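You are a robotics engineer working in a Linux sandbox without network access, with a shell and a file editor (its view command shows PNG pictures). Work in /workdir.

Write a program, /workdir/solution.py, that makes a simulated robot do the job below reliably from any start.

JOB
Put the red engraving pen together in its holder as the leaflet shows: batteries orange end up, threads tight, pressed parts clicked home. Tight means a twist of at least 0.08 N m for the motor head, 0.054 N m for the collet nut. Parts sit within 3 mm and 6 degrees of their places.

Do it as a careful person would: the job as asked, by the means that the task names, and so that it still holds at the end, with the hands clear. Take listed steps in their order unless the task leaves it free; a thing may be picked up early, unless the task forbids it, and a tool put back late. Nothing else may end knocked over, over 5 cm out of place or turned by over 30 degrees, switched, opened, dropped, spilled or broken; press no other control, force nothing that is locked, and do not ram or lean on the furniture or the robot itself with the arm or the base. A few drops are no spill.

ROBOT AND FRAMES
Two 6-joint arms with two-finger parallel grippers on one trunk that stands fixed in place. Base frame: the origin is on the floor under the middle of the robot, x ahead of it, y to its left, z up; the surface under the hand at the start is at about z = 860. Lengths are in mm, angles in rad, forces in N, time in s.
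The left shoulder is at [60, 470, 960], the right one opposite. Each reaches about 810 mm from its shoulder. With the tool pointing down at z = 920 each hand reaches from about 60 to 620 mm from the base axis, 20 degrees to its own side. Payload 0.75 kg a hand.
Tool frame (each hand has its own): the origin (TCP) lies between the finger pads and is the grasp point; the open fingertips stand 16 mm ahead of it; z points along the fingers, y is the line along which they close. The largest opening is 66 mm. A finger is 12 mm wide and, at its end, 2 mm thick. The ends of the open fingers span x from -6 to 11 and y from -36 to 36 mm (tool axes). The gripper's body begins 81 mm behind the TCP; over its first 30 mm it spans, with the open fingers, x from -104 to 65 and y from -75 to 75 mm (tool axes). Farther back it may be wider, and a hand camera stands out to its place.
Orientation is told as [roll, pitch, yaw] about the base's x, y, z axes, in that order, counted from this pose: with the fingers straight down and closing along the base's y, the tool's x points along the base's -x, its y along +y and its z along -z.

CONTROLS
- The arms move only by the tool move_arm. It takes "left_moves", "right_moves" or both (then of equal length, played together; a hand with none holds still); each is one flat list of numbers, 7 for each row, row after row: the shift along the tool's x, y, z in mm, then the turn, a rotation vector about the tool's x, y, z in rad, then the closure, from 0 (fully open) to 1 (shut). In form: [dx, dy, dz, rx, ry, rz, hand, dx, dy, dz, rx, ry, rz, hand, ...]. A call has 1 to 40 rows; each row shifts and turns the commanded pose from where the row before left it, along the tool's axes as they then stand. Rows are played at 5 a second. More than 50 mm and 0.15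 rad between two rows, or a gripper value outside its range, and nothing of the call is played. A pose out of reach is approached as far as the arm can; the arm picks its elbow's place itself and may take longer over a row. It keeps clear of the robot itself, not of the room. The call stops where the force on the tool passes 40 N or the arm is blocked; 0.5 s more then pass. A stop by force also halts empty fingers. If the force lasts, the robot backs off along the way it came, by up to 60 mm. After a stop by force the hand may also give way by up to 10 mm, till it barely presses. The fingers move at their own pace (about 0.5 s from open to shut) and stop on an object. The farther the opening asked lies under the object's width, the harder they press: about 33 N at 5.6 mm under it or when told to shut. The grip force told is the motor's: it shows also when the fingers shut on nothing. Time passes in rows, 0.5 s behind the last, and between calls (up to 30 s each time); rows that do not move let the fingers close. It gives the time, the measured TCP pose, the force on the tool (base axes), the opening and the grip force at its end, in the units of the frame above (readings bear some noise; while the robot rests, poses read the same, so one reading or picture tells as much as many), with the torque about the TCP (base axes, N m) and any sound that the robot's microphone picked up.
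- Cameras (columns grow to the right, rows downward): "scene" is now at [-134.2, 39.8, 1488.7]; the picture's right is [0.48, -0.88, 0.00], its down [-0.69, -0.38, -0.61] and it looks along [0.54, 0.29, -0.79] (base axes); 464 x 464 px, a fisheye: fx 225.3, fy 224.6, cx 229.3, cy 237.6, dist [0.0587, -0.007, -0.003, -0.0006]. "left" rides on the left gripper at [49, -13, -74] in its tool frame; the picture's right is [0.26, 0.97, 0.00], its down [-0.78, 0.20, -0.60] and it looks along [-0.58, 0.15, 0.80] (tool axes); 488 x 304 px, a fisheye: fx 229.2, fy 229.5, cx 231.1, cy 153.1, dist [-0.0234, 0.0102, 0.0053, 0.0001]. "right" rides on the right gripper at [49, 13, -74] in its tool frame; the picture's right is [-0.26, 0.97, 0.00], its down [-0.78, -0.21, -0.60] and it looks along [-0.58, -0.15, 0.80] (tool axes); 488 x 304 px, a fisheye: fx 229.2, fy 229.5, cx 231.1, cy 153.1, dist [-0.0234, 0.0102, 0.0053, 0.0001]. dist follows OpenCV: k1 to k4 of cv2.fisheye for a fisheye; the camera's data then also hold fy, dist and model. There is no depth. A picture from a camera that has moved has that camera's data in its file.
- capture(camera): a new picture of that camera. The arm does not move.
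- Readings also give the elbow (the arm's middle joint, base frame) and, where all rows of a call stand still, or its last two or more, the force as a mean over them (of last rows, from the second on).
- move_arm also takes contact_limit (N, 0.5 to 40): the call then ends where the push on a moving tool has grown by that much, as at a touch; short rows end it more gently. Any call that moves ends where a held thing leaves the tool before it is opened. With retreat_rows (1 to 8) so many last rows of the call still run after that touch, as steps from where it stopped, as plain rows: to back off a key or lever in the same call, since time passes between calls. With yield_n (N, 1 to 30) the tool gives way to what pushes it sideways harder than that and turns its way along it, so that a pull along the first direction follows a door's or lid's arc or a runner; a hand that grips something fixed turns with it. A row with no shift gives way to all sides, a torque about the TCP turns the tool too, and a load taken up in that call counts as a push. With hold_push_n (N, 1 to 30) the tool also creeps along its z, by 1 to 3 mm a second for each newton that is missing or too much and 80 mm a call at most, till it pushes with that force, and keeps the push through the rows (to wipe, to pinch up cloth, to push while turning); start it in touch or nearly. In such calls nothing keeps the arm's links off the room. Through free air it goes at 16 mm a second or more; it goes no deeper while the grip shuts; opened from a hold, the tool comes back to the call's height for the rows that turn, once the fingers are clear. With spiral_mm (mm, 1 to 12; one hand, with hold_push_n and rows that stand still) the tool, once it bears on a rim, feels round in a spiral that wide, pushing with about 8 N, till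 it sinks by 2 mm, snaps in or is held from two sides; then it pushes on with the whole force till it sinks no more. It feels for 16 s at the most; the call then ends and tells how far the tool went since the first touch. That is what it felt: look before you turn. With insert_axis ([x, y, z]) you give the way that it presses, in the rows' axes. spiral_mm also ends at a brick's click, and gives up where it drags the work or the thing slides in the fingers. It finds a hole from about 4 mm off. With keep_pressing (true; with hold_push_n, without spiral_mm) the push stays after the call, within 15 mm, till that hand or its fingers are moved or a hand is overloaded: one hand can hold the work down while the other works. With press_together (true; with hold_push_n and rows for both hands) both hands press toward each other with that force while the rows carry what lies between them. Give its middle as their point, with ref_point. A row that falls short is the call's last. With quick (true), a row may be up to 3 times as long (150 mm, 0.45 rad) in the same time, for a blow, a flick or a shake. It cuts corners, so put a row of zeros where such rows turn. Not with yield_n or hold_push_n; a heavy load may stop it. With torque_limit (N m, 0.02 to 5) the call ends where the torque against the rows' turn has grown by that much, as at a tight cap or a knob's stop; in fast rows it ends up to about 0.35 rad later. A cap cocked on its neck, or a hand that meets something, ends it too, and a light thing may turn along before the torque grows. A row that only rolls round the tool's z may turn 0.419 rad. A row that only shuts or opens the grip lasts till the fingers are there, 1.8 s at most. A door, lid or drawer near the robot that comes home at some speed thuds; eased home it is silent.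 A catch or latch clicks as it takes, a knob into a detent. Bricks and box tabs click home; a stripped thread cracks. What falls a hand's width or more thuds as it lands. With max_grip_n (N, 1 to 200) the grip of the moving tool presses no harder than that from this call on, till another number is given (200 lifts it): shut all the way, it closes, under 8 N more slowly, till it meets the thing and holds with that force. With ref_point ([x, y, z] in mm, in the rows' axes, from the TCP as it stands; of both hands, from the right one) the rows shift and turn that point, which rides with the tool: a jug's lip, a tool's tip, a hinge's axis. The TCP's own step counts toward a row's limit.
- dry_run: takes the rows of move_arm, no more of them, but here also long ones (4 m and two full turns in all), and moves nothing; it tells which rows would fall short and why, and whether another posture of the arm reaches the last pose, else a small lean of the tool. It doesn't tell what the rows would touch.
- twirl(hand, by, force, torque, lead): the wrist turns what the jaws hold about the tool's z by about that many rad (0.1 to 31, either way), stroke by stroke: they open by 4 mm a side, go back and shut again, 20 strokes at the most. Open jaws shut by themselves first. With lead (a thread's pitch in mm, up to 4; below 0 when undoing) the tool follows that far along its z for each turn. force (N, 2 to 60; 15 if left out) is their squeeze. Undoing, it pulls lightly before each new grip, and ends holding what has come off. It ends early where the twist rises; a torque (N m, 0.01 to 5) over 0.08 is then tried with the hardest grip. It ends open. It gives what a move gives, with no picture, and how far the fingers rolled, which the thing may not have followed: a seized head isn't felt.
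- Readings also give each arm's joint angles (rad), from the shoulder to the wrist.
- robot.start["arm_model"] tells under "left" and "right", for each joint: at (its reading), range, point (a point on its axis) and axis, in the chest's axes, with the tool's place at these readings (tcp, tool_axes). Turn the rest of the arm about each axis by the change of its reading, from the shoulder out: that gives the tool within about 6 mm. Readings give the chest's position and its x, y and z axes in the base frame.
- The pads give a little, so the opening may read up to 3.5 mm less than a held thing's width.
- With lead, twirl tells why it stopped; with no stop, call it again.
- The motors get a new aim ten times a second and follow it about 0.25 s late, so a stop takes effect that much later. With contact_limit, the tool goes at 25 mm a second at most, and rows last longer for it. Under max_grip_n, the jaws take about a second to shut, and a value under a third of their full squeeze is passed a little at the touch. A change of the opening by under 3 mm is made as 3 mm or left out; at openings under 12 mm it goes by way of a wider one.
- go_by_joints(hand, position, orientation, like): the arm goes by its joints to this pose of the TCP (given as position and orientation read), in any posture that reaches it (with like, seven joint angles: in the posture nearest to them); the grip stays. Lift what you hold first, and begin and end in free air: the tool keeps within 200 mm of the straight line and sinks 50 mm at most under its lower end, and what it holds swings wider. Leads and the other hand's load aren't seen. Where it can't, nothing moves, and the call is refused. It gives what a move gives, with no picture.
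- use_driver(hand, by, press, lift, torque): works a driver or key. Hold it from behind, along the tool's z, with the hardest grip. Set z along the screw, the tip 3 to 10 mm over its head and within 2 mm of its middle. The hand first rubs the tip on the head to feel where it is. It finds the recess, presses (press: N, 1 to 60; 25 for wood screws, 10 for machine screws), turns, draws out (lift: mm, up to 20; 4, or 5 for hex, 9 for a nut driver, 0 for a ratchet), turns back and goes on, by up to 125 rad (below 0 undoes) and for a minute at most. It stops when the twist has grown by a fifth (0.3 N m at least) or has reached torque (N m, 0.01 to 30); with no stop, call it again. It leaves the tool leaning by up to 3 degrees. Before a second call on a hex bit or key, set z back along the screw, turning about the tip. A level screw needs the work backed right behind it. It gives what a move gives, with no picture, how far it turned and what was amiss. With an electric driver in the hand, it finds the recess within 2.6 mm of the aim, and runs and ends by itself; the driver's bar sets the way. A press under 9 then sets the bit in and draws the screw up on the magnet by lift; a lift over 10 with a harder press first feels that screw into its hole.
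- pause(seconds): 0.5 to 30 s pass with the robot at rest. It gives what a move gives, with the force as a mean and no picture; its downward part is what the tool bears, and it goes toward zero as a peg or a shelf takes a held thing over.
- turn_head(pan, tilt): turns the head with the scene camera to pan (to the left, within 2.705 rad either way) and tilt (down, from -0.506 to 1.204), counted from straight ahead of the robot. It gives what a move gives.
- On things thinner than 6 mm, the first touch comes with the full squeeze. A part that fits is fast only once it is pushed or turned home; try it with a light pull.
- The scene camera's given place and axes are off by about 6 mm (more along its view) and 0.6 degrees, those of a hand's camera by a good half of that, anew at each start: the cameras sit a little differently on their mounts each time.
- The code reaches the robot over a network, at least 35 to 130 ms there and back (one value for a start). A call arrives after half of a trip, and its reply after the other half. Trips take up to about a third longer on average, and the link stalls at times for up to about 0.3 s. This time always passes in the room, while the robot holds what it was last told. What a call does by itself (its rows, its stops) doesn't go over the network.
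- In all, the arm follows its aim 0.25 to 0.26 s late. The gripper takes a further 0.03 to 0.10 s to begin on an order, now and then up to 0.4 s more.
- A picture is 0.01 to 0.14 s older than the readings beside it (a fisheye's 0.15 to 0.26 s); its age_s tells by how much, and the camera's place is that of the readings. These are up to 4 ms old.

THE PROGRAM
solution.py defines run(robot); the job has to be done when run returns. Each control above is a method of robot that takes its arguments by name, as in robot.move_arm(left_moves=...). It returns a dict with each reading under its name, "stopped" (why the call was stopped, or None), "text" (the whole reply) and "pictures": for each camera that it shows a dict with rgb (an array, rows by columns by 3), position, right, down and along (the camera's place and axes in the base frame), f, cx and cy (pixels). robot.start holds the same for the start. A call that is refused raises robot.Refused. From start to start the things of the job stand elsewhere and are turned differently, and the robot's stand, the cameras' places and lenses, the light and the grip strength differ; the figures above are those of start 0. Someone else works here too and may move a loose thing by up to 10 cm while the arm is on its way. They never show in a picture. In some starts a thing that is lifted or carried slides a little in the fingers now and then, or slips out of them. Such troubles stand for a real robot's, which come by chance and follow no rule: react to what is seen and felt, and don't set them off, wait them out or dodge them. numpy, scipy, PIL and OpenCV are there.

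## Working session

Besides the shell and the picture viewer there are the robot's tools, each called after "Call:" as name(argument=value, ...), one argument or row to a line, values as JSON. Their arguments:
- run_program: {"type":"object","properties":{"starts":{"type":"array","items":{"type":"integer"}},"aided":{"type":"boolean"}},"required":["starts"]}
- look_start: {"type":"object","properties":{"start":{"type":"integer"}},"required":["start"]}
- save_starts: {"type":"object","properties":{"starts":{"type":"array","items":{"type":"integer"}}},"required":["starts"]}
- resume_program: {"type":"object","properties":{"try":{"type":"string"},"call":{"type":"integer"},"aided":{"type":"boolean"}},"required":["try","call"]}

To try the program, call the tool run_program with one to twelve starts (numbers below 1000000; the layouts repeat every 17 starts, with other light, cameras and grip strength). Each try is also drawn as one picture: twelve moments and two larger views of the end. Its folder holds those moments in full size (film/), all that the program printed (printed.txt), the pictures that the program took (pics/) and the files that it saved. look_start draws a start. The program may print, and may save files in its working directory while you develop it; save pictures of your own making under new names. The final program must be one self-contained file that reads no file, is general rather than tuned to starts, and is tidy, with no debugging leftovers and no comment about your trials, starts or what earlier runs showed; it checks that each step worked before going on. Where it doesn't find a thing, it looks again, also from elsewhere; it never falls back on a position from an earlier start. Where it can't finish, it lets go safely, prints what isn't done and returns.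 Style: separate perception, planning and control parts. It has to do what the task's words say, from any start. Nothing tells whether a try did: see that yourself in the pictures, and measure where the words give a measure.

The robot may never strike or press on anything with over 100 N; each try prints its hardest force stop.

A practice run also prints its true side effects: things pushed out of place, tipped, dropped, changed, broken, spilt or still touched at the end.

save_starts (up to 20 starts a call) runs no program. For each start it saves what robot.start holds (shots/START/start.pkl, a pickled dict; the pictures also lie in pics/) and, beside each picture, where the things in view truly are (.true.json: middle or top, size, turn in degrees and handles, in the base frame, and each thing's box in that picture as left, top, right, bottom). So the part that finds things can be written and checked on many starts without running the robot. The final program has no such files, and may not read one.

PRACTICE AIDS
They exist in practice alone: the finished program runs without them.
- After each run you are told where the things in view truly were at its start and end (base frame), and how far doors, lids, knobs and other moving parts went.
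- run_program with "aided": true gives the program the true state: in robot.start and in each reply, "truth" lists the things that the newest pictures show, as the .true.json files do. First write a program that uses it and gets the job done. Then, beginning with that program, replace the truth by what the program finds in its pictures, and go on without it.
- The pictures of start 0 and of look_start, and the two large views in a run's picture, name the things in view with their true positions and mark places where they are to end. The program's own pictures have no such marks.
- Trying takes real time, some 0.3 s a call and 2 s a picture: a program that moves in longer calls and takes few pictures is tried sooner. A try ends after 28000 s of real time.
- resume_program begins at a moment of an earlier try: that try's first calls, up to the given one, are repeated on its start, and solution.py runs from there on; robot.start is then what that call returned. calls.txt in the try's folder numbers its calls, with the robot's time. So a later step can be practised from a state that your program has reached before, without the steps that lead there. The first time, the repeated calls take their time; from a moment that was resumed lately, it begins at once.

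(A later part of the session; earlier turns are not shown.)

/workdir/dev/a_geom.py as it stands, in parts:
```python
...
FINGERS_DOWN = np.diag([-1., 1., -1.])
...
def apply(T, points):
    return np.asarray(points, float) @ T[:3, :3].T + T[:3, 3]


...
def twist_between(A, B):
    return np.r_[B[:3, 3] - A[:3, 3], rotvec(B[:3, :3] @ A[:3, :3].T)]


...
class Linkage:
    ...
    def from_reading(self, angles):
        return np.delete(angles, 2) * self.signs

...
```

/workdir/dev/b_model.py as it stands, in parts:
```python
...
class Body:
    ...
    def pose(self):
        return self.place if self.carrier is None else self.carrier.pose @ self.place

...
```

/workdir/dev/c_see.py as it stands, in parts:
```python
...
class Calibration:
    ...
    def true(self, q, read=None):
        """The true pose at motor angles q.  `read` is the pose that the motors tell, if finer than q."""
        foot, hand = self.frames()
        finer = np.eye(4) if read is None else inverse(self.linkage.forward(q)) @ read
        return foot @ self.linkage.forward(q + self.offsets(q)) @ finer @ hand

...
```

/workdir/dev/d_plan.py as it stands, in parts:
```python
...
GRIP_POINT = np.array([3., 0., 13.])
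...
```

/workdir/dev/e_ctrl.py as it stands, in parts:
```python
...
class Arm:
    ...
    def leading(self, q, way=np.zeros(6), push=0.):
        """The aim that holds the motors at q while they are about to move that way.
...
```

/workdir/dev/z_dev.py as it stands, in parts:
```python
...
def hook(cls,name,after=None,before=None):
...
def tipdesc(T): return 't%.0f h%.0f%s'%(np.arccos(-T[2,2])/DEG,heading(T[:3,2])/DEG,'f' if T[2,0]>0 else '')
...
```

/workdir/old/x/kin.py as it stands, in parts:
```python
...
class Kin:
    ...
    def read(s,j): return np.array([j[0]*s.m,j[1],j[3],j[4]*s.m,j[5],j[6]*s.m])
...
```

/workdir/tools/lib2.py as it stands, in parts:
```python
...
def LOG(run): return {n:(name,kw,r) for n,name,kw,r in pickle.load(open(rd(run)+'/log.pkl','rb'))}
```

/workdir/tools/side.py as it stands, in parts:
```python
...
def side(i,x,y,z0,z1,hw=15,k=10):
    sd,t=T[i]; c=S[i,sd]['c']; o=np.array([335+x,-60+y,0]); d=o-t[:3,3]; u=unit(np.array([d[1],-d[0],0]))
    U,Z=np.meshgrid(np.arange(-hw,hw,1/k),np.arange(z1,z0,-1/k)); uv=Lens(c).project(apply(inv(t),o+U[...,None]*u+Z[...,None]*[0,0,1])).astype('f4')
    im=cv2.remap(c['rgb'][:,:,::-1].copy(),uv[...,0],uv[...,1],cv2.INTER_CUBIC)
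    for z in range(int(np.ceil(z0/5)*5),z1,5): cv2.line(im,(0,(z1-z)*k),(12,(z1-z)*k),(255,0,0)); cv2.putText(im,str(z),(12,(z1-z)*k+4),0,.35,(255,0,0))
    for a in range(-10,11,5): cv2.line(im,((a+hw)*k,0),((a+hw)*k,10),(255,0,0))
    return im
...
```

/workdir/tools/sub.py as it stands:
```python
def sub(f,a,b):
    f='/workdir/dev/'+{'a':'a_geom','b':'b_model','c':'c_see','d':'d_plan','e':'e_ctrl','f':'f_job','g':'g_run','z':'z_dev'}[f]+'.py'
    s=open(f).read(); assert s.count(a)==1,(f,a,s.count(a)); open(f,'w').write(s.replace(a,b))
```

View /workdir/runs/075_start171/film.png

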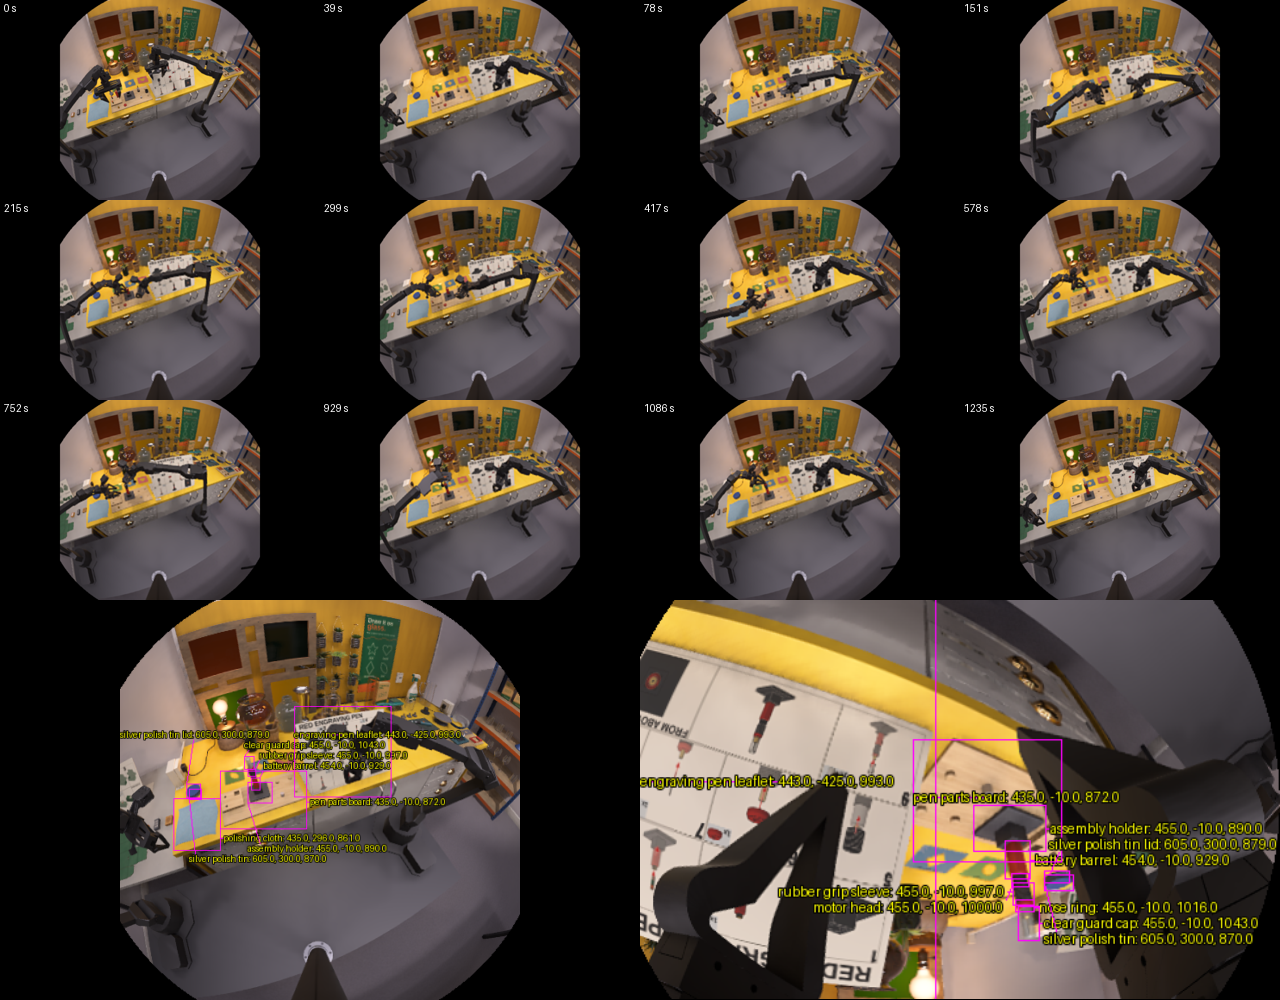

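```bash
cd /workdir && grep -n "held down" dev/*.py; grep -n "def rise" -A42 dev/e_ctrl.py; grep -n "def lift" -A32 dev/g_run.py dev/f_job.py; grep -n "def load" -A14 dev/f_job.py
```

```text
dev/g_run.py:194:            raise Trouble(f'the {arm.side} hand is held down')
144:    def rise(self, height):
145-        """Lifts the tool straight up, at first only a little to feel whether it is free.  Returns whether it was."""
146-        start = self.pose
147-        self.glide(shifted(start, UP * 15), 3.2)
148-        if self.miss(start)[2] > -7.5:
149-            self.glide(start, 3.2)
150-            return False
151-        if height > 18:
152-            self.glide(shifted(start, UP * height), 8)
153-        return True
154-
155-    def orbit(self, T, centre, start, end):
156-        """Swings the tool about an upright axis, between two angles that count from the pose.  Returns the miss."""
157-        angles = np.linspace(start, end, int(abs(end - start) / (7 * DEG)) + 2)[1:]
158-        poses = [nudged(T, np.r_[0, 0, 0, 0, 0, angle], centre) for angle in angles]
159-        self.follow(poses, 1)
160-        return self.miss(poses[-1])
161-
162-    def align(self, T, point, within, room):
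163-        """Brings the tool's own point down to the pose's, keeping within `room` of its upright.
164-
165-        The joints stick and jump in small moves, so each try takes a run-up, always from the same side.
166-        """
167-        aside = np.cross(UP, self.outward()) * room
168-        for attempt in range(8):
169-            miss, turn = self.miss(T, point), twist_between(self.pose, T)[3:]
170-            ease = 1 + attempt / 8
171-            if norm(miss[:2]) < within * ease and -2.5 < miss[2] < 1.5 and norm(turn) < .8 * DEG * ease:
172-                return
173-            if attempt:
174-                self.bias += lever(-T[:3, :3] @ point) @ np.r_[miss, turn] * max(.35, .8 / attempt ** .5)
175-            self.follow([shifted(T, aside * a + UP * h) for a, h in
176-                         ((.5, 9), (1, 15), (.5, 12), (0, 9), (0, 6), (0, 3), (0, 0))], 1)
177-
178-    def centre(self, T):
179-        """Gets the fingers true to the pose along their closing line, so that they do not wedge a thin part."""
180-        for _ in range(3):
181-            if abs(self.miss(T) @ T[:3, 1]) > .4:
182-                self.align(T, GRIP_POINT, .35, 5)
183-
184-    def sink(self, T, point=GRIP_POINT, pace=3., force=3.):
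185-        """Lowers the tool's own point to the pose's, or till it bears on something.  Returns the height left."""
186-        start, top = self.aim, -self.miss(T, point)[2]
dev/g_run.py:187:    def lift(self, arm, height):
dev/g_run.py-188-        """Lifts the hand.  A part that sticks and holds it down is let go where it is."""
dev/g_run.py-189-        if not arm.rise(height):
dev/g_run.py-190-            arm.relax()
dev/g_run.py-191-            arm.set_width(min(arm.width + 18, FULL_WIDTH))
dev/g_run.py-192-            for part in self.place.load(arm):
dev/g_run.py-193-                part.put(part.pose, self.place.board)
dev/g_run.py-194-            raise Trouble(f'the {arm.side} hand is held down')
dev/g_run.py-195-
dev/g_run.py-196-    def screw(self, part, step, base):
dev/g_run.py-197-        """Turns the part down with a light grip until the fingers slip on it, and then tightens it with a firm one."""
dev/g_run.py-198-        arm, R, sweep = self.planner.strokes(self.arms, part, step)
dev/g_run.py-199-        self.place.park(arm.partner)
dev/g_run.py-200-        part.place = pose(UP * part.place[2, 3])
dev/g_run.py-201-        self.approach(arm, part, inverse(part.pose) @ hand_around(part.point(step.grip), R), step.opening, base)
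dev/g_run.py-202-        arm.bias[2] = 0
dev/g_run.py-203-        fall, heights = (step.rest - step.seat) * sweep / self.THREAD, []
dev/g_run.py-204-        for _ in range(int(2 * self.THREAD / sweep)):
dev/g_run.py-205-            self.stroke(arm, part, step, R, sweep, step.twirl)
dev/g_run.py-206-            self.turned += .85 * sweep / self.THREAD
dev/g_run.py-207-            heights.append(part.place[2, 3])
dev/g_run.py-208-            stalled = len(heights) > 3 and heights[-4] - heights[-1] < 1.2 * fall
dev/g_run.py-209-            if stalled and self.turned > 1 and heights[-1] < step.seat + self.turned / 2:
dev/g_run.py-210-                break
dev/g_run.py-211-        else:
dev/g_run.py-212-            raise Trouble(f'the {part.name} does not screw down')
dev/g_run.py-213-        for tug in step.tugs:
dev/g_run.py-214-            if self.stroke(arm, part, step, R, tug * DEG, self.FIRM_SQUEEZE):
dev/g_run.py-215-                break
dev/g_run.py-216-        self.withdraw(arm)
dev/g_run.py-217-
dev/g_run.py-218-    def stroke(self, arm, part, step, R, sweep, squeeze):
dev/g_run.py-219-        """Grips, turns clockwise with a little push, lets go, swings back and looks.
31:    def load(self, arm):
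32-        return [body for body in self.bodies if body.carrier is arm]
33-
34-    def move(self, arm, goal):
35-        for q in self.planner.route(arm, goal):
36-            arm.swing_to(q)
37-
38-    def park(self, arm):
39-        goal = self.planner.parking(arm)
40-        if np.abs(goal - arm.q).max() > .1:
41-            self.move(arm, goal)
42-
43-    def travel(self, arm, goal, later=()):
44-        """Takes the arm to a posture.  The other arm makes way for that, and for the later postures."""
45-        if min(self.planner.gap_to_partner(arm, q, FULL_WIDTH) for q in (goal, *later)) < 20:
```

```bash
cd /workdir && cat dev/g_run.py
```

```text
class Job:
    """The leaflet's steps: each part is taken, put on its base, made fast and checked."""
    ATTEMPTS = 10
    THREAD = 3 * 2 * np.pi
    FIRM_SQUEEZE = 30.
    OFFSETS = ((0, 0), (0, 0), (0, 0), (2, 0), (-2, 0), (0, 2), (0, -2), (3, 3), (-3, -3))

    def __init__(self, robot):
        self.place = Workplace(robot)
        self.arms, self.planner = self.place.arms, self.place.planner
        self.shunned, self.turned, self.planned = [], 0., None

    @property
    def clicked(self):
        return 'snap' in self.place.rig.heard

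    def shows(self, arms, part, base):
        return self.place.look(arms, part, base) > self.place.SEEN * part.plainness

    def do(self, step):
        """Does one step.  After trouble it gets clear and goes on from wherever the part then is."""
        part, base = self.place.things[step.part], self.place.things[step.base]
        self.shunned, self.turned, self.place.rig.heard, trouble = [], 0., '', None
        for _ in range(self.ATTEMPTS):
            try:
                if trouble:
                    self.recover(part, step, base, isinstance(trouble, BadGrip))
                self.place.take_stock()
                if part not in self.place.bodies:
                    self.place.search(part)
                if part.carrier not in (base, *self.arms):
                    self.take(part, step, base)
                if part.carrier is not base:
                    self.put_on(part.carrier, part, step, base)
                if step.fastening == 'thread':
                    self.screw(part, step, base)
                if step.fastening == 'snap' and not self.clicked:
                    self.push_again(part, step, base)
                return self.check(part, step, base)
            except Trouble as caught:
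                trouble = caught
                if isinstance(trouble, Lost):
                    break
                print(f'Trouble with the {part.name}: {trouble}.')
        raise trouble

    def approach(self, arm, part, grip, opening, base=None):
        """Brings the open fingers down around the part.  `grip` is the tool's pose in the part's frame."""
        def over(height):
            return shifted(part.pose @ grip, UP * height)

        highest = max(body.top for body in self.place.bodies[2:] if body is part or (base and body.rides_on(base)))
        clear = highest - apply(over(0), GRIP_POINT)[2] + 10
        postures = self.planner.fine_postures(arm, [over(0), over(clear + 22)])
        if not postures:
            raise Trouble(f'the {arm.side} hand cannot get at the {part.name}')
        self.place.travel(arm, postures[1], postures[:1])
        arm.set_width(opening)
        arm.glide(over(clear))
        if not self.shows([arm], part, base):
            if not base:
                self.place.forget(part)
            raise Trouble(f'the {part.name} is not where it was')
        if self.place.missed:
            raise Trouble('something seems to have been moved')
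        for _ in range(3):
            arm.glide(over(4))
            arm.align(over(4), GRIP_POINT, .8, np.clip(opening / 2 - part.radius - 2, 2, 5))
            left = arm.sink(over(0))
            if abs(left) < 2.5:
                break
        if abs(left) > 3:
            raise Trouble(f'the fingers do not get around the {part.name}')

    def take(self, part, step, base):
        """Picks the part up, if possible with a grip that also serves to put it on."""
        for goal in (base, None):
            with contextlib.suppress(Trouble):
                arm, frame, grip = self.planner.grasp(self.arms, part, step, goal, self.shunned)
                break
        else:
            self.place.forget(part)
            raise Trouble(f'no hand can take the {part.name}')
        part.place = part.place @ frame
        self.shunned.append((arm, (part.pose @ grip)[:3, :3]))
        self.approach(arm, part, grip, step.opening)
        if part.radius < 2:
            arm.centre(part.pose @ grip)
        arm.set_width(0, step.squeeze)
        part.put(part.pose, arm)
        self.feel(arm, part, step)
        self.place.look([arm], part)
        self.lift(arm, 50)
        self.feel(arm, part, step)

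    @staticmethod
    def holds(arm, step):
        return .5 * step.width < arm.width < step.width + 4

    def feel(self, arm, part, step):
        """Makes sure that the fingers hold the part, and notes how far they squash it."""
        if not self.holds(arm, step):
            raise Trouble(f'the {part.name} is not in the fingers')
        if part.name == 'sleeve':
            part.squash(arm.pose[:3, 1], arm.width + .6)

    def watch(self, arm, part, step, base):
        """Sees with both cameras where the held part and its base are."""
        self.feel(arm, part, step)
        if self.place.look(self.arms, part, base) < self.place.SEEN * part.plainness * .7:
            raise BadGrip(f'the {part.name} does not show in the fingers')
        slip = twist_between(self.planned, part.place)
        if abs(slip[:3] @ part.place[:3, 2]) > 5 or norm(slip[3:]) > 10 * DEG:
            raise Trouble(f'the {part.name} has shifted in the fingers')

    def put_on(self, arm, part, step, base):
        """Brings the held part to its base, feels it in and pushes it home."""
        turn, (low, high) = self.planner.seating(arm, part, step, base)
        self.planned = part.place

        def at(height):
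            return base.pose @ pose(UP * height, rot_z(turn)) @ inverse(part.place)

        self.place.travel(arm, high, [low])
        target = base.point(step.mouths[0] - 15)
        self.place.move(arm.partner, self.planner.viewpoint(arm.partner, target, 0, 50, 165, [low, high]))
        self.watch(arm, part, step, base)
        for mouth, depth in zip(step.mouths, [*np.add(step.mouths[1:], 10), step.rest - 1]):
            # The cap has ample room over the burr; if it sticks there, it is held with its shut end down.
            roomy = part.clear and mouth == step.top
            offsets = self.OFFSETS[:2] if roomy else self.OFFSETS
            if not any(self.enter(arm, part, step, base, at, mouth, depth, offset) for offset in offsets):
                if roomy:
                    part.place = part.reversed(part.place)
                raise BadGrip(f'the {part.name} does not go on')
        if step.fastening == 'snap':
            self.snap(arm, at(step.seat))
        self.release(arm, part, step, base)

    def enter(self, arm, part, step, base, at, mouth, depth, offset):
        """Tries once to get the part through a narrow place and on down to the depth.  Returns whether it got there."""
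        arm.glide(at(mouth + 8))
        self.watch(arm, part, step, base)
        goal = shifted(at(mouth + 3), np.r_[offset, 0] * step.play)
        arm.align(goal, part.place[:3, 3], step.play, 5 if mouth == step.top else 2.5)
        if arm.sink(shifted(goal, -8 * UP), part.place[:3, 3]) > 1:
            self.watch(arm, part, step, base)
        if (inverse(base.pose) @ part.pose)[2, 3] < mouth - 1:
            left = arm.sink(at(depth), part.place[:3, 3], 5, min(9, 2 * step.squeeze) if depth < step.rest else 3)
            return self.clicked or left < {'drop': 8, 'snap': 5}.get(step.fastening, 3)
        return False

    def snap(self, arm, home):
        """Presses harder and harder, until the held part clicks."""
        for push in (6, 12, 17, 22, 28):
            if not self.clicked:
                arm.press(home, push)

    def push_again(self, part, step, base):
        """Takes a new grip on a part that sits on its base, and presses it."""
        arm, R, _ = self.planner.strokes(self.arms, part, step)
        self.place.park(arm.partner)
        self.approach(arm, part, inverse(part.pose) @ hand_at(part.point(step.grip), R), step.opening, base)
        arm.set_width(0)
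        self.snap(arm, shifted(arm.pose, (step.seat - step.rest) * UP))
        self.release(arm, part, step, base)

    def release(self, arm, part, step, base):
        """Lets go of the part, which is then the base's, and draws the hand out."""
        arm.relax()
        arm.set_width(step.opening)
        part.put(part.pose, base)
        part.shapes = part.whole
        self.withdraw(arm)

    def withdraw(self, arm):
        """Lifts the hand above the things that stand under it, and opens it if it is empty."""
        tip, load = apply(arm.pose, GRIP_POINT), self.place.load(arm)
        lowest = min([tip[2]] + [apply(body.pose, body.skin)[:, 2].min() for body in load])
        tops = [body.top for body in self.place.bodies[2:] if body not in load and norm((body.middle - tip)[:2]) < 45]
        height = max(tops + [TABLE_Z + 40]) + 22 - lowest
        if height > 3:
            self.lift(arm, height)
        if not load:
            arm.set_width(FULL_WIDTH)

    def lift(self, arm, height):
        """Lifts the hand.  A part that sticks and holds it down is let go where it is."""
        if not arm.rise(height):
            arm.relax()
            arm.set_width(min(arm.width + 18, FULL_WIDTH))
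            for part in self.place.load(arm):
                part.put(part.pose, self.place.board)
            raise Trouble(f'the {arm.side} hand is held down')

    def screw(self, part, step, base):
        """Turns the part down with a light grip until the fingers slip on it, and then tightens it with a firm one."""
        arm, R, sweep = self.planner.strokes(self.arms, part, step)
        self.place.park(arm.partner)
        part.place = pose(UP * part.place[2, 3])
        self.approach(arm, part, inverse(part.pose) @ hand_around(part.point(step.grip), R), step.opening, base)
        arm.bias[2] = 0
        fall, heights = (step.rest - step.seat) * sweep / self.THREAD, []
        for _ in range(int(2 * self.THREAD / sweep)):
            self.stroke(arm, part, step, R, sweep, step.twirl)
            self.turned += .85 * sweep / self.THREAD
            heights.append(part.place[2, 3])
            stalled = len(heights) > 3 and heights[-4] - heights[-1] < 1.2 * fall
            if stalled and self.turned > 1 and heights[-1] < step.seat + self.turned / 2:
                break
        else:
            raise Trouble(f'the {part.name} does not screw down')
        for tug in step.tugs:
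            if self.stroke(arm, part, step, R, tug * DEG, self.FIRM_SQUEEZE):
                break
        self.withdraw(arm)

    def stroke(self, arm, part, step, R, sweep, squeeze):
        """Grips, turns clockwise with a little push, lets go, swings back and looks.

        Returns whether the heavy holder has turned along, which takes about twice the twist that is asked for.
        """
        centre, holder = part.point(step.grip), self.place.holder
        T, before = hand_around(centre, R), holder.place
        arm.set_width(0, squeeze)
        miss = arm.orbit(shifted(T, -.8 * UP), centre, 0, -sweep)
        arm.set_width(step.opening)
        if norm(miss) > 6:
            raise Trouble(f'the hand strays as it turns the {part.name}')
        arm.bias[:3] += (miss * [1, 1, 0] + arm.orbit(T, centre, -sweep, 0)) / 4
        self.place.look([arm], part, part.carrier, wrenched=True)
        part.place = pose(UP * part.place[2, 3])
        return twist_between(before, holder.place)[5] < -2 * DEG

    def check(self, part, step, base):
        """Makes sure that the part sits where the leaflet has it."""
        if step.fastening == 'drop':
            part.place = pose(UP * step.rest)
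            if self.place.look(self.arms, part, base, widely=False) < .42:
                return self.place.forget(part)
            part.put(part.pose, None)
            raise Trouble(f'the {part.name} sticks in the {base.name}')
        place = part.place = pose(UP * step.seat, rot_z(heading(part.place[:, 0])))
        shows, height = self.shows(self.arms, part, base), part.place[2, 3]
        if not self.clicked and (not shows or height > step.rest + 2.5):
            part.put(part.pose, None)
            raise Trouble(f'the {part.name} does not sit in its place')
        if step.fastening == 'snap' and not self.clicked and height > step.seat + .6:
            raise Trouble(f'the {part.name} does not click home')
        part.place = part.place if part.square else place

    def recover(self, part, step, base, let_go):
        """Gets the hands clear after trouble.  With `let_go`, a part that is still held is put down."""
        arm = part.carrier
        if arm in self.arms:
            *aside, height = apply(inverse(base.pose), part.point(0))
            held, entered = self.holds(arm, step), norm(np.array(aside)) < 4 and height < step.top - 1
            if entered and (height < step.rest + 4 or not held):
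                self.release(arm, part, step, base)
                part.place = pose(UP * step.rest, rot_z(heading(part.place[:, 0])))
                if step.fastening != 'drop' and not self.shows(self.arms, part, base):
                    self.place.forget(part)
            elif not held:
                self.place.forget(part)
        for arm in self.arms:
            if arm.closure == 1 and part.carrier is not arm:
                arm.relax()
                arm.set_width(step.opening)
            self.withdraw(arm)
        if let_go and part.carrier in self.arms:
            self.put_down(part.carrier, part, step)

    def put_down(self, arm, part, step):
        """Sets the held part down on a free spot of the board."""
        T = self.planner.resting_place(arm, part, self.place.board) @ inverse(part.place)
        low, high = self.planner.shaft(arm, T, 50)[1]
        self.place.travel(arm, high, [low])
        self.place.look([arm], part)
        arm.glide(shifted(T, 15 * UP))
        arm.sink(shifted(T, -4 * UP), force=0)
        self.release(arm, part, step, self.place.board)

    def stand_back(self, steps_left):
        """Puts down what is still held, and takes both hands away from the work."""
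        for step in steps_left[:1]:
            with contextlib.suppress(Trouble):
                self.recover(self.place.things[step.part], step, self.place.things[step.base], True)
        for arm in self.arms:
            with contextlib.suppress(Trouble):
                self.place.park(arm)


def run(robot):
    """Does the job.  Whatever ends it early, the hands let go and stand back."""
    job, left = Job(robot), list(STEPS)
    try:
        job.place.survey()
        while left:
            job.do(left[0])
            print(f'The {left.pop(0).part} is in place' + (' and has clicked.' if job.clicked else '.'))
    except Exception as trouble:
        print(f'Not done ({trouble}):', ', '.join(step.part for step in left))
    job.stand_back(left)
```

```bash
cd /workdir && cat dev/e_ctrl.py; cat dev/z_dev.py | head -120; cat tmp/t50.py; cat mk
```

```text
# ======================================================================================================
# Control
# ======================================================================================================

class Rig:
    """The robot: makes the calls, keeps both arms' readings up to date and collects what is heard."""

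    def __init__(self, robot):
        self.robot, self.heard = robot, ''
        self.arms = left, right = [Arm(self, side, robot.start) for side in ('left', 'right')]
        left.partner, right.partner = right, left

    def call(self, name, **arguments):
        """Calls one of the robot's controls and returns the reply."""
        try:
            reply = getattr(self.robot, name)(**arguments)
        except self.robot.Refused as refusal:
            raise Trouble(f'{name} was refused: {refusal}') from None
        self.heard += reply.get('heard') or ''
        for arm in self.arms if 'left_position' in reply else ():
            arm.note(reply)
        return reply

    def pictures(self, arms):
        """New pictures from these hands.  Pictures lag, so the arms first rest for a moment."""
        self.call('pause', seconds=.5)
        return [arm.picture() for arm in arms]


class Arm:
    """One arm.  `pose` is the true pose of its tool, `aim` the pose that its motors were last told.

    The joints are soft and stick, so the aim has to lead the wanted pose by what weight, friction and
    push take away.  `bias` is a further lead that is learned from the misses where the arm works.
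    """
    STIFFNESS = np.array([290., 290., 295., 110., 110., 110.]) * 1e3
    SAG = np.array([.0117, .007, .014])
    FRICTION = np.array([.003, .0085, .0075, .004, .0035, .004])

    def __init__(self, rig, side, start):
        model = start['arm_model'][side]
        self.rig, self.side, self.partner, self.latest = rig, side, None, None
        self.linkage = Linkage(side, np.add(model['point'][1], np.round(start['chest position'])))
        self.calibration = Calibration(self.linkage)
        self.note(start)
        self.mount = self.given_mount = inverse(self.read) @ camera_pose(start['pictures'][side])
        self.gripper = Gripper(self.mount)
        self.aim, self.bias, self.closure = self.read, np.zeros(6), 0.

    def note(self, reply):
        self.q = self.linkage.from_reading(reply[f'{self.side}_joint angles'])
        R = Rotation.from_euler('xyz', reply[f'{self.side}_orientation']).as_matrix() @ FINGERS_DOWN
        self.read = pose(reply[f'{self.side}_position'], R)
        self.pose = self.calibration.true(self.q, self.read)
        self.width = reply[f'{self.side}_grip_width']

    def picture(self):
        data = self.rig.call('capture', camera=self.side)['pictures'][self.side]
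        self.latest = Picture(data, self.pose, self.mount, self.calibration.doubt(self.q), self,
                              self.gripper.solids(self.partner.pose, self.partner.width))
        return self.latest

    def learn(self, cov):
        """Takes the fitted pose of the latest picture into the calibration."""
        correction = twist_between(self.calibration.true(self.q, self.read), self.latest.base)
        self.calibration.learn(self.q, correction, cov)
        self.pose = self.calibration.true(self.q, self.read)

    def motors(self, T, near=None):
        q = self.calibration.motors(nudged(T, self.bias), self.q if near is None else near)
        if q is None:
            raise Trouble(f'a pose is out of the {self.side} arm\'s reach')
        return q

    def leading(self, q, way=np.zeros(6), push=0.):
        """The aim that holds the motors at q while they are about to move that way.

        With `push`, the fingertips also press straight down with that force.
        """
        loads, J = self.calibration.loads(q), self.linkage.jacobian(q)
        friction = self.FRICTION * np.r_[1, abs(loads[1, 0]), 1, 1, 1, 1] * np.tanh(8 * unit(way))
        rise = (lever(self.linkage.forward(q)[:3, :3] @ GRIP_POINT) @ J)[2]
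        return self.linkage.forward(q - loads @ self.SAG + friction - push * rise / self.STIFFNESS)

    def miss(self, T, point=GRIP_POINT):
        """How far the tool's own point lies from where the pose would have it."""
        return apply(T, point) - apply(self.pose, point)

    def outward(self):
        return unit((self.pose[:3, 3] - self.linkage.shoulder) * [1, 1, 0])

    def swing_to(self, q, splits=3):
        """Goes by the joints to these motor angles, in shorter legs where the robot refuses a long one."""
        told = q - self.calibration.loads(q) @ self.SAG
        aim = self.linkage.forward(told)
        try:
            reply = self.rig.call('go_by_joints', hand=self.side, position=aim[:3, 3].tolist(),
                                  orientation=Rotation.from_matrix(aim[:3, :3] @ FINGERS_DOWN).as_euler('xyz').tolist(),
                                  like=self.linkage.to_reading(told).tolist())
        except Trouble:
            if not splits:
                raise
            self.swing_to((self.q + q) / 2, splits - 1)
            self.swing_to(q, splits - 1)
        else:
            self.aim, self.bias = aim, np.zeros(6)
            self.check(reply)

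    def play(self, aims, still=0, **options):
        """Sends the motors through these aims, one a row unless they lie far apart."""
        rows = []
        for aim in aims:
            twist = twist_between(self.aim, aim)
            parts = int(max(norm(twist[:3]) / 45, norm(twist[3:]) / .14)) + 1
            for _ in range(parts):
                rows += [*twist.reshape(2, 3).dot(self.aim[:3, :3]).ravel() / parts, self.closure]
                self.aim = nudged(self.aim, twist / parts)
        rows += [0, 0, 0, 0, 0, 0, self.closure] * still
        for first in range(0, len(rows), 7 * 40):
            moves = {f'{self.side}_moves': [float(x) for x in rows[first:first + 7 * 40]]}
            self.check(self.rig.call('move_arm', **moves, **options))

    def check(self, reply):
        """Raises trouble if the move was stopped, fell short or met something."""
        fault = reply['stopped'] or ', '.join(words for words in ('out of reach', 'leant on') if words in reply['text'])
        if fault:
            self.aim, self.bias = self.leading(self.q), np.zeros(6)
            raise Trouble(f'a move of the {self.side} arm went wrong ({fault})')

    def follow(self, poses, still=0):
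        """Moves the tool through these poses, one a row."""
        path = [self.motors(self.pose)]
        for T in poses:
            path.append(self.motors(T, path[-1]))
        ways = np.diff(path, axis=0)
        self.play([self.leading(q, way) for q, way in zip(path, [ways[0], *ways])], still)

    def glide(self, T, pace=6.):
        """Moves the tool straight to a pose."""
        twist = twist_between(self.pose, T)
        rows = int(max(norm(twist[:3]) / pace, norm(twist[3:]) / .06)) + 1
        self.follow([nudged(self.pose, twist * (i + 1) / rows) for i in range(rows)])

    def rise(self, height):
        """Lifts the tool straight up, at first only a little to feel whether it is free.  Returns whether it was."""
        start = self.pose
        self.glide(shifted(start, UP * 15), 3.2)
        if self.miss(start)[2] > -7.5:
            self.glide(start, 3.2)
            return False
        if height > 18:
            self.glide(shifted(start, UP * height), 8)
        return True

    def orbit(self, T, centre, start, end):
        """Swings the tool about an upright axis, between two angles that count from the pose.  Returns the miss."""
        angles = np.linspace(start, end, int(abs(end - start) / (7 * DEG)) + 2)[1:]
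        poses = [nudged(T, np.r_[0, 0, 0, 0, 0, angle], centre) for angle in angles]
        self.follow(poses, 1)
        return self.miss(poses[-1])

    def align(self, T, point, within, room):
        """Brings the tool's own point down to the pose's, keeping within `room` of its upright.

        The joints stick and jump in small moves, so each try takes a run-up, always from the same side.
        """
        aside = np.cross(UP, self.outward()) * room
        for attempt in range(8):
            miss, turn = self.miss(T, point), twist_between(self.pose, T)[3:]
            ease = 1 + attempt / 8
            if norm(miss[:2]) < within * ease and -2.5 < miss[2] < 1.5 and norm(turn) < .8 * DEG * ease:
                return
            if attempt:
                self.bias += lever(-T[:3, :3] @ point) @ np.r_[miss, turn] * max(.35, .8 / attempt ** .5)
            self.follow([shifted(T, aside * a + UP * h) for a, h in
                         ((.5, 9), (1, 15), (.5, 12), (0, 9), (0, 6), (0, 3), (0, 0))], 1)

    def centre(self, T):
        """Gets the fingers true to the pose along their closing line, so that they do not wedge a thin part."""
        for _ in range(3):
            if abs(self.miss(T) @ T[:3, 1]) > .4:
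                self.align(T, GRIP_POINT, .35, 5)

    def sink(self, T, point=GRIP_POINT, pace=3., force=3.):
        """Lowers the tool's own point to the pose's, or till it bears on something.  Returns the height left."""
        start, top = self.aim, -self.miss(T, point)[2]
        lowest, push = np.inf, 0.
        while True:
            miss, outward = self.miss(T, point), self.outward()
            left = -miss[2]
            lowest, push = (left, 0.) if left < lowest - .7 else (lowest, push + 3)
            if left < .7 or push > force:
                return left
            down = np.clip(left, 1.5, pace)
            if not push:
                start = shifted(start, outward * np.clip(miss @ outward * .5, -.15 * down, .15 * down))
            bearing = twist_between(self.leading(self.q), self.leading(self.q, push=push))
            aim = nudged(shifted(start, UP * (lowest - top - down)), bearing)
            self.play([nudged(self.aim, twist_between(self.aim, aim) / 2), aim])

    def press(self, T, push):
        """Holds the tool toward a pose while it presses down."""
        q = self.motors(T)
        aim = self.leading(q, self.motors(shifted(T, -UP)) - q, push)
        self.play([nudged(self.aim, twist_between(self.aim, aim) / 2), aim], 2)

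    def relax(self):
        """Takes all push out of the joints without moving them."""
        self.play([self.leading(self.motors(self.pose))])

    def set_width(self, width, squeeze=FULL_SQUEEZE):
        """Opens or shuts the fingers, and waits until they are there."""
        closure = 1 - width / FULL_WIDTH
        for _ in range(4 * (closure != self.closure)):
            self.closure, before = closure, self.width
            self.play([], 1, max_grip_n=squeeze)
            if squeeze > 8 or abs(self.width - before) < 1:
                break



# ---- development harness (not part of the final program) ----
import pickle, time, traceback, io, os, sys, functools
np.set_printoptions(precision=1,suppress=True,linewidth=250)
D6=np.array([1,1,1,57.3,57.3,57.3])
class Rec:
    def __init__(s,r): s.r=r; s.start=r.start; s.Refused=r.Refused; s.n=0; s.log=[]; s.clock=r.start.get('clock',0); s.truth=r.start.get('truth')
    def __getattr__(s,name):
        f=getattr(s.r,name)
        def g(**kw):
            s.n+=1
            try: d=f(**kw)
            except s.Refused as e: print('  REFUSED',s.n,name,str(e)[:150]); s.n-=1; raise
            s.clock=d.get('clock',s.clock); s.truth=d.get('truth',s.truth); s.log.append((s.n,name,kw,{k:v for k,v in d.items() if k!='pictures'}))
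            snd=[l for l in d.get('text','').split('\n') if l and not l.startswith(('left','right','clock','chest','head pan','picture','truth','stops so far'))]
            if snd and name!='capture': print('  ![%d %s]'%(s.n,name),' | '.join(snd)[:300])
            return d
        return g
REC=None
class Pk(pickle.Pickler):
    def persistent_id(s,o):
        if o is REC and o is not None: return 'robot'
        if isinstance(o,type) and globals().get(o.__name__) is o and o.__module__==Rec.__module__: return o.__name__
        if isinstance(o,dict) and o and all(isinstance(k,float) for k in o): return 'empty'
        if isinstance(o,np.ndarray) and o.dtype==np.float32 and o.ndim==3: return 'none'
class Up(pickle.Unpickler):
    def persistent_load(s,k): return REC if k=='robot' else {} if k=='empty' else None if k=='none' else globals()[k]
def dump(o,f): 
    with open(f,'wb') as h: Pk(h).dump(o)
def load(f): return Up(open(f,'rb')).load()
def revive(p): p.image=cv2.GaussianBlur(p.rgb.astype('f4'),(0,0),.7); return p
def overlay(eyes,p,sc=2,wanted=None):
    im=cv2.resize(np.ascontiguousarray(p.rgb[:,:,::-1]),None,fx=sc,fy=sc,interpolation=cv2.INTER_CUBIC); o=eyes.outline(p,wanted); off,c=p.find_edges(o.pixels,o.normals,2)
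    for u,r,k in zip(o.pixels,off,c): cv2.circle(im,tuple(np.round(((u+.5)*sc-.5)*8).astype(int).tolist()),6,(0,255,0) if abs(r)<.6 and k>2 else (255,0,255),-1,cv2.LINE_AA,3)
    return np.ascontiguousarray(im[::-1,::-1]) if p.arm else im
LIMIT=[1]
def hook(cls,name,after=None,before=None):
    f=cls.__dict__[name]; static=isinstance(f,staticmethod); f=f.__func__ if static else f
    @functools.wraps(f)
    def g(*a,**k):
        state=before(*a,**k) if before else None; n0=REC.n if REC else 0; t0=time.process_time()
        try: r=f(*a,**k)
        except Trouble as e:
            if not getattr(e,'told',0): print('  TROUBLE',REC and REC.n,name,e); e.told=1
            raise
        if after and REC:
            t=after(r,state,*a,**k)
            if t: print('%d-%d %s %s'%(n0,REC.n,name,t)+(' cpu%.0f'%(time.process_time()-t0) if time.process_time()-t0>3 else ''))
        return r
    setattr(cls,name,staticmethod(g) if static else g)
def tipdesc(T): return 't%.0f h%.0f%s'%(np.arccos(-T[2,2])/DEG,heading(T[:3,2])/DEG,'f' if T[2,0]>0 else '')
def _look(r,st,W,arms,part,base=None,*x,**k):
    pics=[a.latest for a in arms]; dump((W.bodies,None,pics),'v%04d_%s.pkl'%(REC.n,part.name[:4]))
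    s='%s %.2f'%(part.name[:6],r)
    if k.get('wrenched') and r>.35: return
    for a,p,T in zip(arms,pics,st[0]): s+=' %s:%.2f/%.2f%s'%(a.side[0],W.eyes.score([p]),W.eyes.score([p],[part]),twist_between(T,p.base)[:3])
    tw=twist_between(st[1],part.place); s+=' mv%.1f/%.1f'%(norm(tw[:3]),norm(tw[3:])/DEG)
    if base: rel=inverse(base.pose)@part.pose; s+=' rel%s lean%.1f'%(rel[:3,3],np.arccos(min(1,rel[2,2]))/DEG)
    return s
def _glance(r,st,W,arm,target,*v):
    if arm.latest is st: return 'NO VIEW %s'%(v[:3],)
    p=arm.latest; dump((W.bodies,None,[p]),'v%04d_glance.pkl'%REC.n)
    return '%s %s %.2f d%.0f %s'%(arm.side[0],'BAD' if not r else 'ok' if W.eyes.score([p])>.33 else 'unlocked',W.eyes.score([p]),norm(p.eye-target),tipdesc(p.base))
def _do(J,step):
    dump((J,REC.n),'ck_%d.pkl'%STEPS.index(step)); print('== STEP',STEPS.index(step),step.part,'call',REC.n,'t=%.0f real %.0f'%(REC.clock,time.time()-T0))
def hooks():
    hook(Workplace,'look',_look,lambda W,arms,part,*x,**k:([a.pose for a in arms],part.place))
    hook(Workplace,'glance',_glance,lambda W,arm,*a:arm.latest)
    hook(Workplace,'find_furniture',lambda r,s,W,*a:'%s %s'%(W.board.place[:2,3],W.leaflet.place[:2,3]))
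    for n in ('search','travel','move'): hook(Workplace,n)
    hook(Workplace,'take_stock',lambda r,s,W:s and 'STOCK missed %s faint %s'%(s,[b.name for b in W.faint]),lambda W:[b.name for b in W.missed])
    hook(Finder,'find_holder',lambda r,s,F,pics,h:'%s %.0f score %.2f'%(h.place[:3,3],heading(h.place[:,0])/DEG,F.eyes.score(pics,[h])))
    hook(Finder,'find',lambda r,s,F,pics,p,spots:'%s %.2f edge %.2f rel%s t%.0f h%.0f'%(p.name,r,F.eyes.score(pics,[p]),apply(inverse(F.board.pose),p.middle),np.arccos(np.clip(p.pose[2,2],-1,1))/DEG,heading(p.pose[:3,2])/DEG))
    hook(Planner,'grasp',lambda r,s,P,arms,part,*a:'%s %s part-tilt %.0f'%(r[0].side,tipdesc(part.pose@r[1]@r[2]),np.arccos(-r[2][2,2])/DEG))
    hook(Finder,'orient',lambda r,s,F,pics,p:'%s h%.0f t%.0f'%(' '.join('%.2f'%F.upright(x,p) for x in pics),heading(p.pose[:3,2])/DEG,np.arccos(p.pose[2,2])/DEG))
    hook(Planner,'seating',lambda r,s,P,arm,*a:tipdesc(arm.calibration.true(r[1][0])))
    hook(Planner,'strokes',lambda r,s,*a:'%s %s %.0f'%(r[0].side,tipdesc(r[1]),r[2]/DEG))
    hook(Arm,'align',lambda r,s,a,T,p,*x:'%s'%a.miss(T,p))
    hook(Arm,'sink',lambda r,s,a,T,p=GRIP_POINT,*x,**k:'%s'%a.miss(T,p))
    hook(Arm,'rise',lambda r,s,a,h:not r and 'STUCK')
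    hook(Arm,'centre',lambda r,s,a,T:'%.2f %s'%(a.miss(T)@T[:3,1],a.miss(T)))
    hook(Arm,'press',lambda r,s,a,T,f:'%d %s'%(f,a.miss(T)))
    hook(Arm,'set_width',lambda r,s,a,w,*f:w==0 and not STROKE[0] and 'width %.1f'%a.width)
    STROKE=[0]
    def _stroke(r,s,J,arm,part,step,R,sweep,sq):
        STROKE[0]=0; m=arm.miss(hand_around(part.point(step.grip),R)); H=J.place.holder.place; d=REC.log[-5][3]
        y={t['name'].split()[-1]:t['yaw'] for t in REC.truth or [] if 'yaw' in t}
        return '%d F%.0f T%.2f h%.1f holder%s %.1f miss%.1f bias%s %s'%(sq,d[arm.side+'_grip_force'],d[arm.side+'_torque'][2],part.place[2,3],H[:2,3]-(20,0),heading(H[:,0])/DEG,norm(m),arm.bias[:3],' '.join('%s%.0f'%(k[0].upper(),y[k]) for k in ('nut','head','barrel','holder') if k in y))+' TIGHT'*bool(r)
    hook(Job,'stroke',_stroke,lambda *a:STROKE.__setitem__(0,1))
    for n in ('approach','take','put_on','screw','check','put_down','snap','watch','feel'): hook(Job,n)
    def _rec(*a):
        LIMIT[0]-=1
        if LIMIT[0]<0: raise RuntimeError('too many troubles')
    hook(Job,'recover',None,_rec)
    hook(Job,'do',lambda r,s,J,st:tr(st.part.split()[-1],'holder'),_do)
_run=run
def main(robot): _run(robot)
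def run(robot):
    global REC,T0
    REC=Rec(robot); T0=time.time(); hooks()
    try: main(REC)
    except Exception: print(traceback.format_exc(chain=False)[-900:])
    finally:
        pickle.dump(REC.log,open('log.pkl','wb')); print('END calls',REC.n,'t=%.0f real %.0f'%(REC.clock,time.time()-T0)); print(' '*3000)
def resume(robot,folder,k):
    J,REC.n=load('/workdir/runs/%s/ck_%s.pkl'%(folder,k))
    for a in J.arms: a.note(robot.start)
    return J
def go_on(robot,folder,k,end=9):
    J=resume(robot,folder,k)
    for st in STEPS[k:end]: J.do(st)
    if end<9: _do(J,STEPS[end])
    else: [J.place.park(a) for a in J.arms]
def tr(*names):
    if REC.truth: print('   TRUE',*['%s %s y%d t%d z%s;'%(t['name'][:9],t['centre'][:2],t['yaw'],t['tilt'],t['foot_top_z']) for t in REC.truth or [] if any(n in t['name'] for n in names)])
exec(open('tools/lib2.py').read())
import sys
L=LOG(sys.argv[1])
for n in range(int(sys.argv[2]),int(sys.argv[3])):
    if n not in L: continue
    name,kw,r=L[n]
    if name in('dry_run',): continue
    h=sys.argv[4] if len(sys.argv)>4 else 'left'
    def f(k):
        v=r.get(h+'_'+k)
        return None if v is None else np.round(v,2 if k in('orientation','torque') else 1).tolist()
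    rows=kw.get(h+'_moves')
    s=''
    if rows is not None:
        a=np.array(rows).reshape(-1,7); s=f"{len(a)}r sum {np.round(a[:,:3].sum(0),1)} {np.round(a[:,3:6].sum(0),2)} g{a[-1,6]:.2f} "+str({k:v for k,v in kw.items() if 'moves' not in k})
    print(n,name,s,'|',f('position'),f('orientation'),'F',f('contact_force'),'T',f('torque'),'w',f('grip_width'),f('grip_force'),r.get('stopped'))
#!/bin/sh
# mk [experiment] : build solution.py ("mk dev" = final program + logging)
cd /workdir/dev
if [ -n "$1" ]; then cat a_geom.py b_model.py c_see.py d_plan.py e_ctrl.py f_job.py g_run.py z_dev.py $1.py > ../solution.py
else cat a_geom.py b_model.py c_see.py d_plan.py e_ctrl.py f_job.py g_run.py > ../solution.py; fi
python -m py_compile ../solution.py
```

```bash
cd /workdir && PYTHONPATH=tools python - <<'E'
from sub import sub
sub('z',"""    hook(Arm,'rise',lambda r,s,a,h:not r and 'STUCK')
""","""    def _rise(r,s,a,h):
        d=REC.log[s[3]][3]; q=a.linkage.from_reading(d[a.side+'_joint angles'])
        R=Rotation.from_euler('xyz',d[a.side+'_orientation']).as_matrix()@FINGERS_DOWN; T=a.calibration.true(q,pose(d[a.side+'_position'],R))
        return '%s rose %s bias %s lead %s %s %s'%(a.side[0],apply(T,GRIP_POINT)-apply(s[0],GRIP_POINT),s[1]*D6,s[2]*D6,tipdesc(s[0]),'' if r else 'STUCK')
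    hook(Arm,'rise',_rise,lambda a,h:(a.pose,a.bias.copy(),twist_between(a.leading(a.q),a.aim),len(REC.log)))
""")
E
./mk dev; cat tools/lib2.py | head -30
cat > tmp/r1.py <<'E'
exec(open('tools/lib2.py').read())
import glob,sys
from scipy.spatial.transform import Rotation as Ro
FD=np.diag([-1,1,-1.])
out=[]
for f in sorted(glob.glob('runs/074_start*')):
    s=f.split('start')[1]; L=LOG('74_'+s); ks=sorted(L)
    for a,b in zip(ks,ks[1:]):
        name,kw,r=L[b]
        if name!='move_arm': continue
        for h in('left','right'):
            rows=kw.get(h+'_moves')
            if rows is None: continue
            A=np.array(rows).reshape(-1,7)
            if len(A)!=6: continue
            p=a
            while h+'_position' not in L[p][2]: p-=1
            r0=L[p][2]
            R0=Ro.from_euler('xyz',r0[h+'_orientation']).as_matrix()@FD; R1=Ro.from_euler('xyz',r[h+'_orientation']).as_matrix()@FD
            W=A[:,:3]@R0.T
            if np.abs(W[2:,2]-3).max()<.4 and np.abs(W[2:,:2]).max()<.6:
                d=np.array(r[h+'_position'])-r0[h+'_position']
                out.append((d[2],s,b,h,np.round(W[0],1),np.round(W[1],1),np.round(d,1),np.round(r0[h+'_position'])))
out.sort(key=lambda x:x[0])
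print(len(out),np.percentile([o[0] for o in out],[0,5,25,50,75,95,100]).round(1))
for o in out[:12]: print(*o[1:])
E
OMP_NUM_THREADS=1 python tmp/r1.py
```

```text
import sys,pickle,json,glob,time,os
for f in ('a_geom','b_model','c_see','d_plan','e_ctrl','f_job','g_run','z_dev'):
    if os.path.exists(f'/workdir/dev/{f}.py'): exec(compile(open(f'/workdir/dev/{f}.py').read(),f,'exec'))
def grid(ims,cols,out='/workdir/tmp/a.png'):
    h=max(i.shape[0] for i in ims); w=max(i.shape[1] for i in ims); ims=[cv2.copyMakeBorder(i,0,h-i.shape[0],0,w-i.shape[1],0) for i in ims]
    while len(ims)%cols: ims.append(np.zeros_like(ims[0]))
    cv2.imwrite(out,np.vstack([np.hstack(ims[i:i+cols]) for i in range(0,len(ims),cols)]))
def rundir(n): return glob.glob('/workdir/runs/%03d_*'%int(n))[0]
def view(run,call):
    f=glob.glob(rundir(run)+'/v%04d_*.pkl'%int(call))[-1]; b,a,p=load(f); return Eyes(b),[revive(x) for x in p],f.split('/')[-1][:-4]
COL=[(200,0,0),(0,0,220),(0,150,0),(0,140,255),(160,0,160),(120,120,0),(0,0,0)]
def plot(curves,title='',w=310,h=300):
    im=np.full((h,w,3),255,'u1'); X=np.concatenate([c[0] for c in curves]); Y=np.concatenate([c[1] for c in curves])
    x0,x1,y0,y1=X.min(),X.max()+1e-9,Y.min(),Y.max()+1e-9
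    fx=lambda x:(30+(x-x0)/(x1-x0)*(w-38)); fy=lambda y:(h-18-(y-y0)/(y1-y0)*(h-36))
    for lo,hi,ax in ((x0,x1,0),(y0,y1,1)):
        st=10**np.floor(np.log10((hi-lo)/2.5)); st*=1 if (hi-lo)/st<8 else 2 if (hi-lo)/st<16 else 5
        for v in np.arange(np.ceil(lo/st),hi/st)*st:
            if ax==0: cv2.line(im,(int(fx(v)),15),(int(fx(v)),h-15),(220,)*3); cv2.putText(im,'%g'%round(v,4),(int(fx(v))-8,h-3),0,.35,(0,0,0))
            else: cv2.line(im,(28,int(fy(v))),(w,int(fy(v))),(220,)*3); cv2.putText(im,'%g'%round(v,4),(0,int(fy(v))+3),0,.35,(0,0,0))
    for (x,y),c in zip(curves,COL):
        P=np.c_[fx(np.array(x)),fy(np.array(y))].round().astype(int); cv2.polylines(im,[P],False,c,1,cv2.LINE_AA)
        for p in P: cv2.circle(im,tuple(p.tolist()),2,c,-1)
    cv2.putText(im,title,(35,11),0,.4,(0,0,0)); return im
def rd(run): run=str(run); return glob.glob('/workdir/runs/%03d_%s'%(int(run.split('_')[0]),'start'+run.split('_')[1] if '_' in run else '*'))[0]
def V(run,c):
    f=glob.glob(rd(run)+'/v%04d_*.pkl'%c)[-1]; b,a,p=load(f); return Eyes(b),[revive(x) for x in p],{x.name:x for x in b}
def LOG(run): return {n:(name,kw,r) for n,name,kw,r in pickle.load(open(rd(run)+'/log.pkl','rb'))}
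220 [ 9.1 11.5 13.1 14.  14.8 15.7 17.5]
163 764 right [-0.  -0.3  8.9] [-0. -0.  3.] [0.3 0.1 9.1] [ 358.   28. 1040.]
150 488 left [ 0.6 -0.5  8.9] [ 0.1 -0.   3. ] [-0.3 -0.4 10.2] [ 404.   38. 1004.]
150 903 left [0.7 0.3 8.6] [ 0.1 -0.   3. ] [ 0.5 -0.5 10.4] [ 399.   42. 1051.]
160 610 left [0.7 0.7 8.3] [0.1 0.  3. ] [ 0.  -0.4 10.4] [ 403.   49. 1050.]
154 173 left [-0.8  0.9 -2.6] [ 0. -0.  3.] [-0.5  0.  10.5] [454.  -0. 982.]
154 587 right [-0.1  0.1 10.8] [-0.  0.  3.] [-0.3  0.3 10.5] [ 451.  -15. 1009.]
154 963 right [ 0.4 -0.4  9.9] [-0.   0.   3.1] [-0.2  1.1 10.5] [ 447.  -18. 1057.]
160 428 left [-0.6  2.4 12.6] [-0.  0.  3.] [-1.  -1.2 10.7] [ 410.   45. 1013.]
162 809 right [-2.3 -0.6 11.5] [0. 0. 3.] [ 1.1  0.1 10.8] [ 404.  -61. 1039.]
157 658 right [0.2 0.5 6.8] [-0.1  0.   3. ] [-0.1  0.2 11.5] [ 354.  -68. 1031.]
160 123 left [ 2.6 -0.5 15. ] [0.1 0.1 2.9] [-0.3  1.  11.5] [428. 140. 928.]
163 565 right [0.2 0.5 9.2] [-0.  -0.   2.9] [-0.5 -1.3 11.5] [ 360.   34. 1003.]
```

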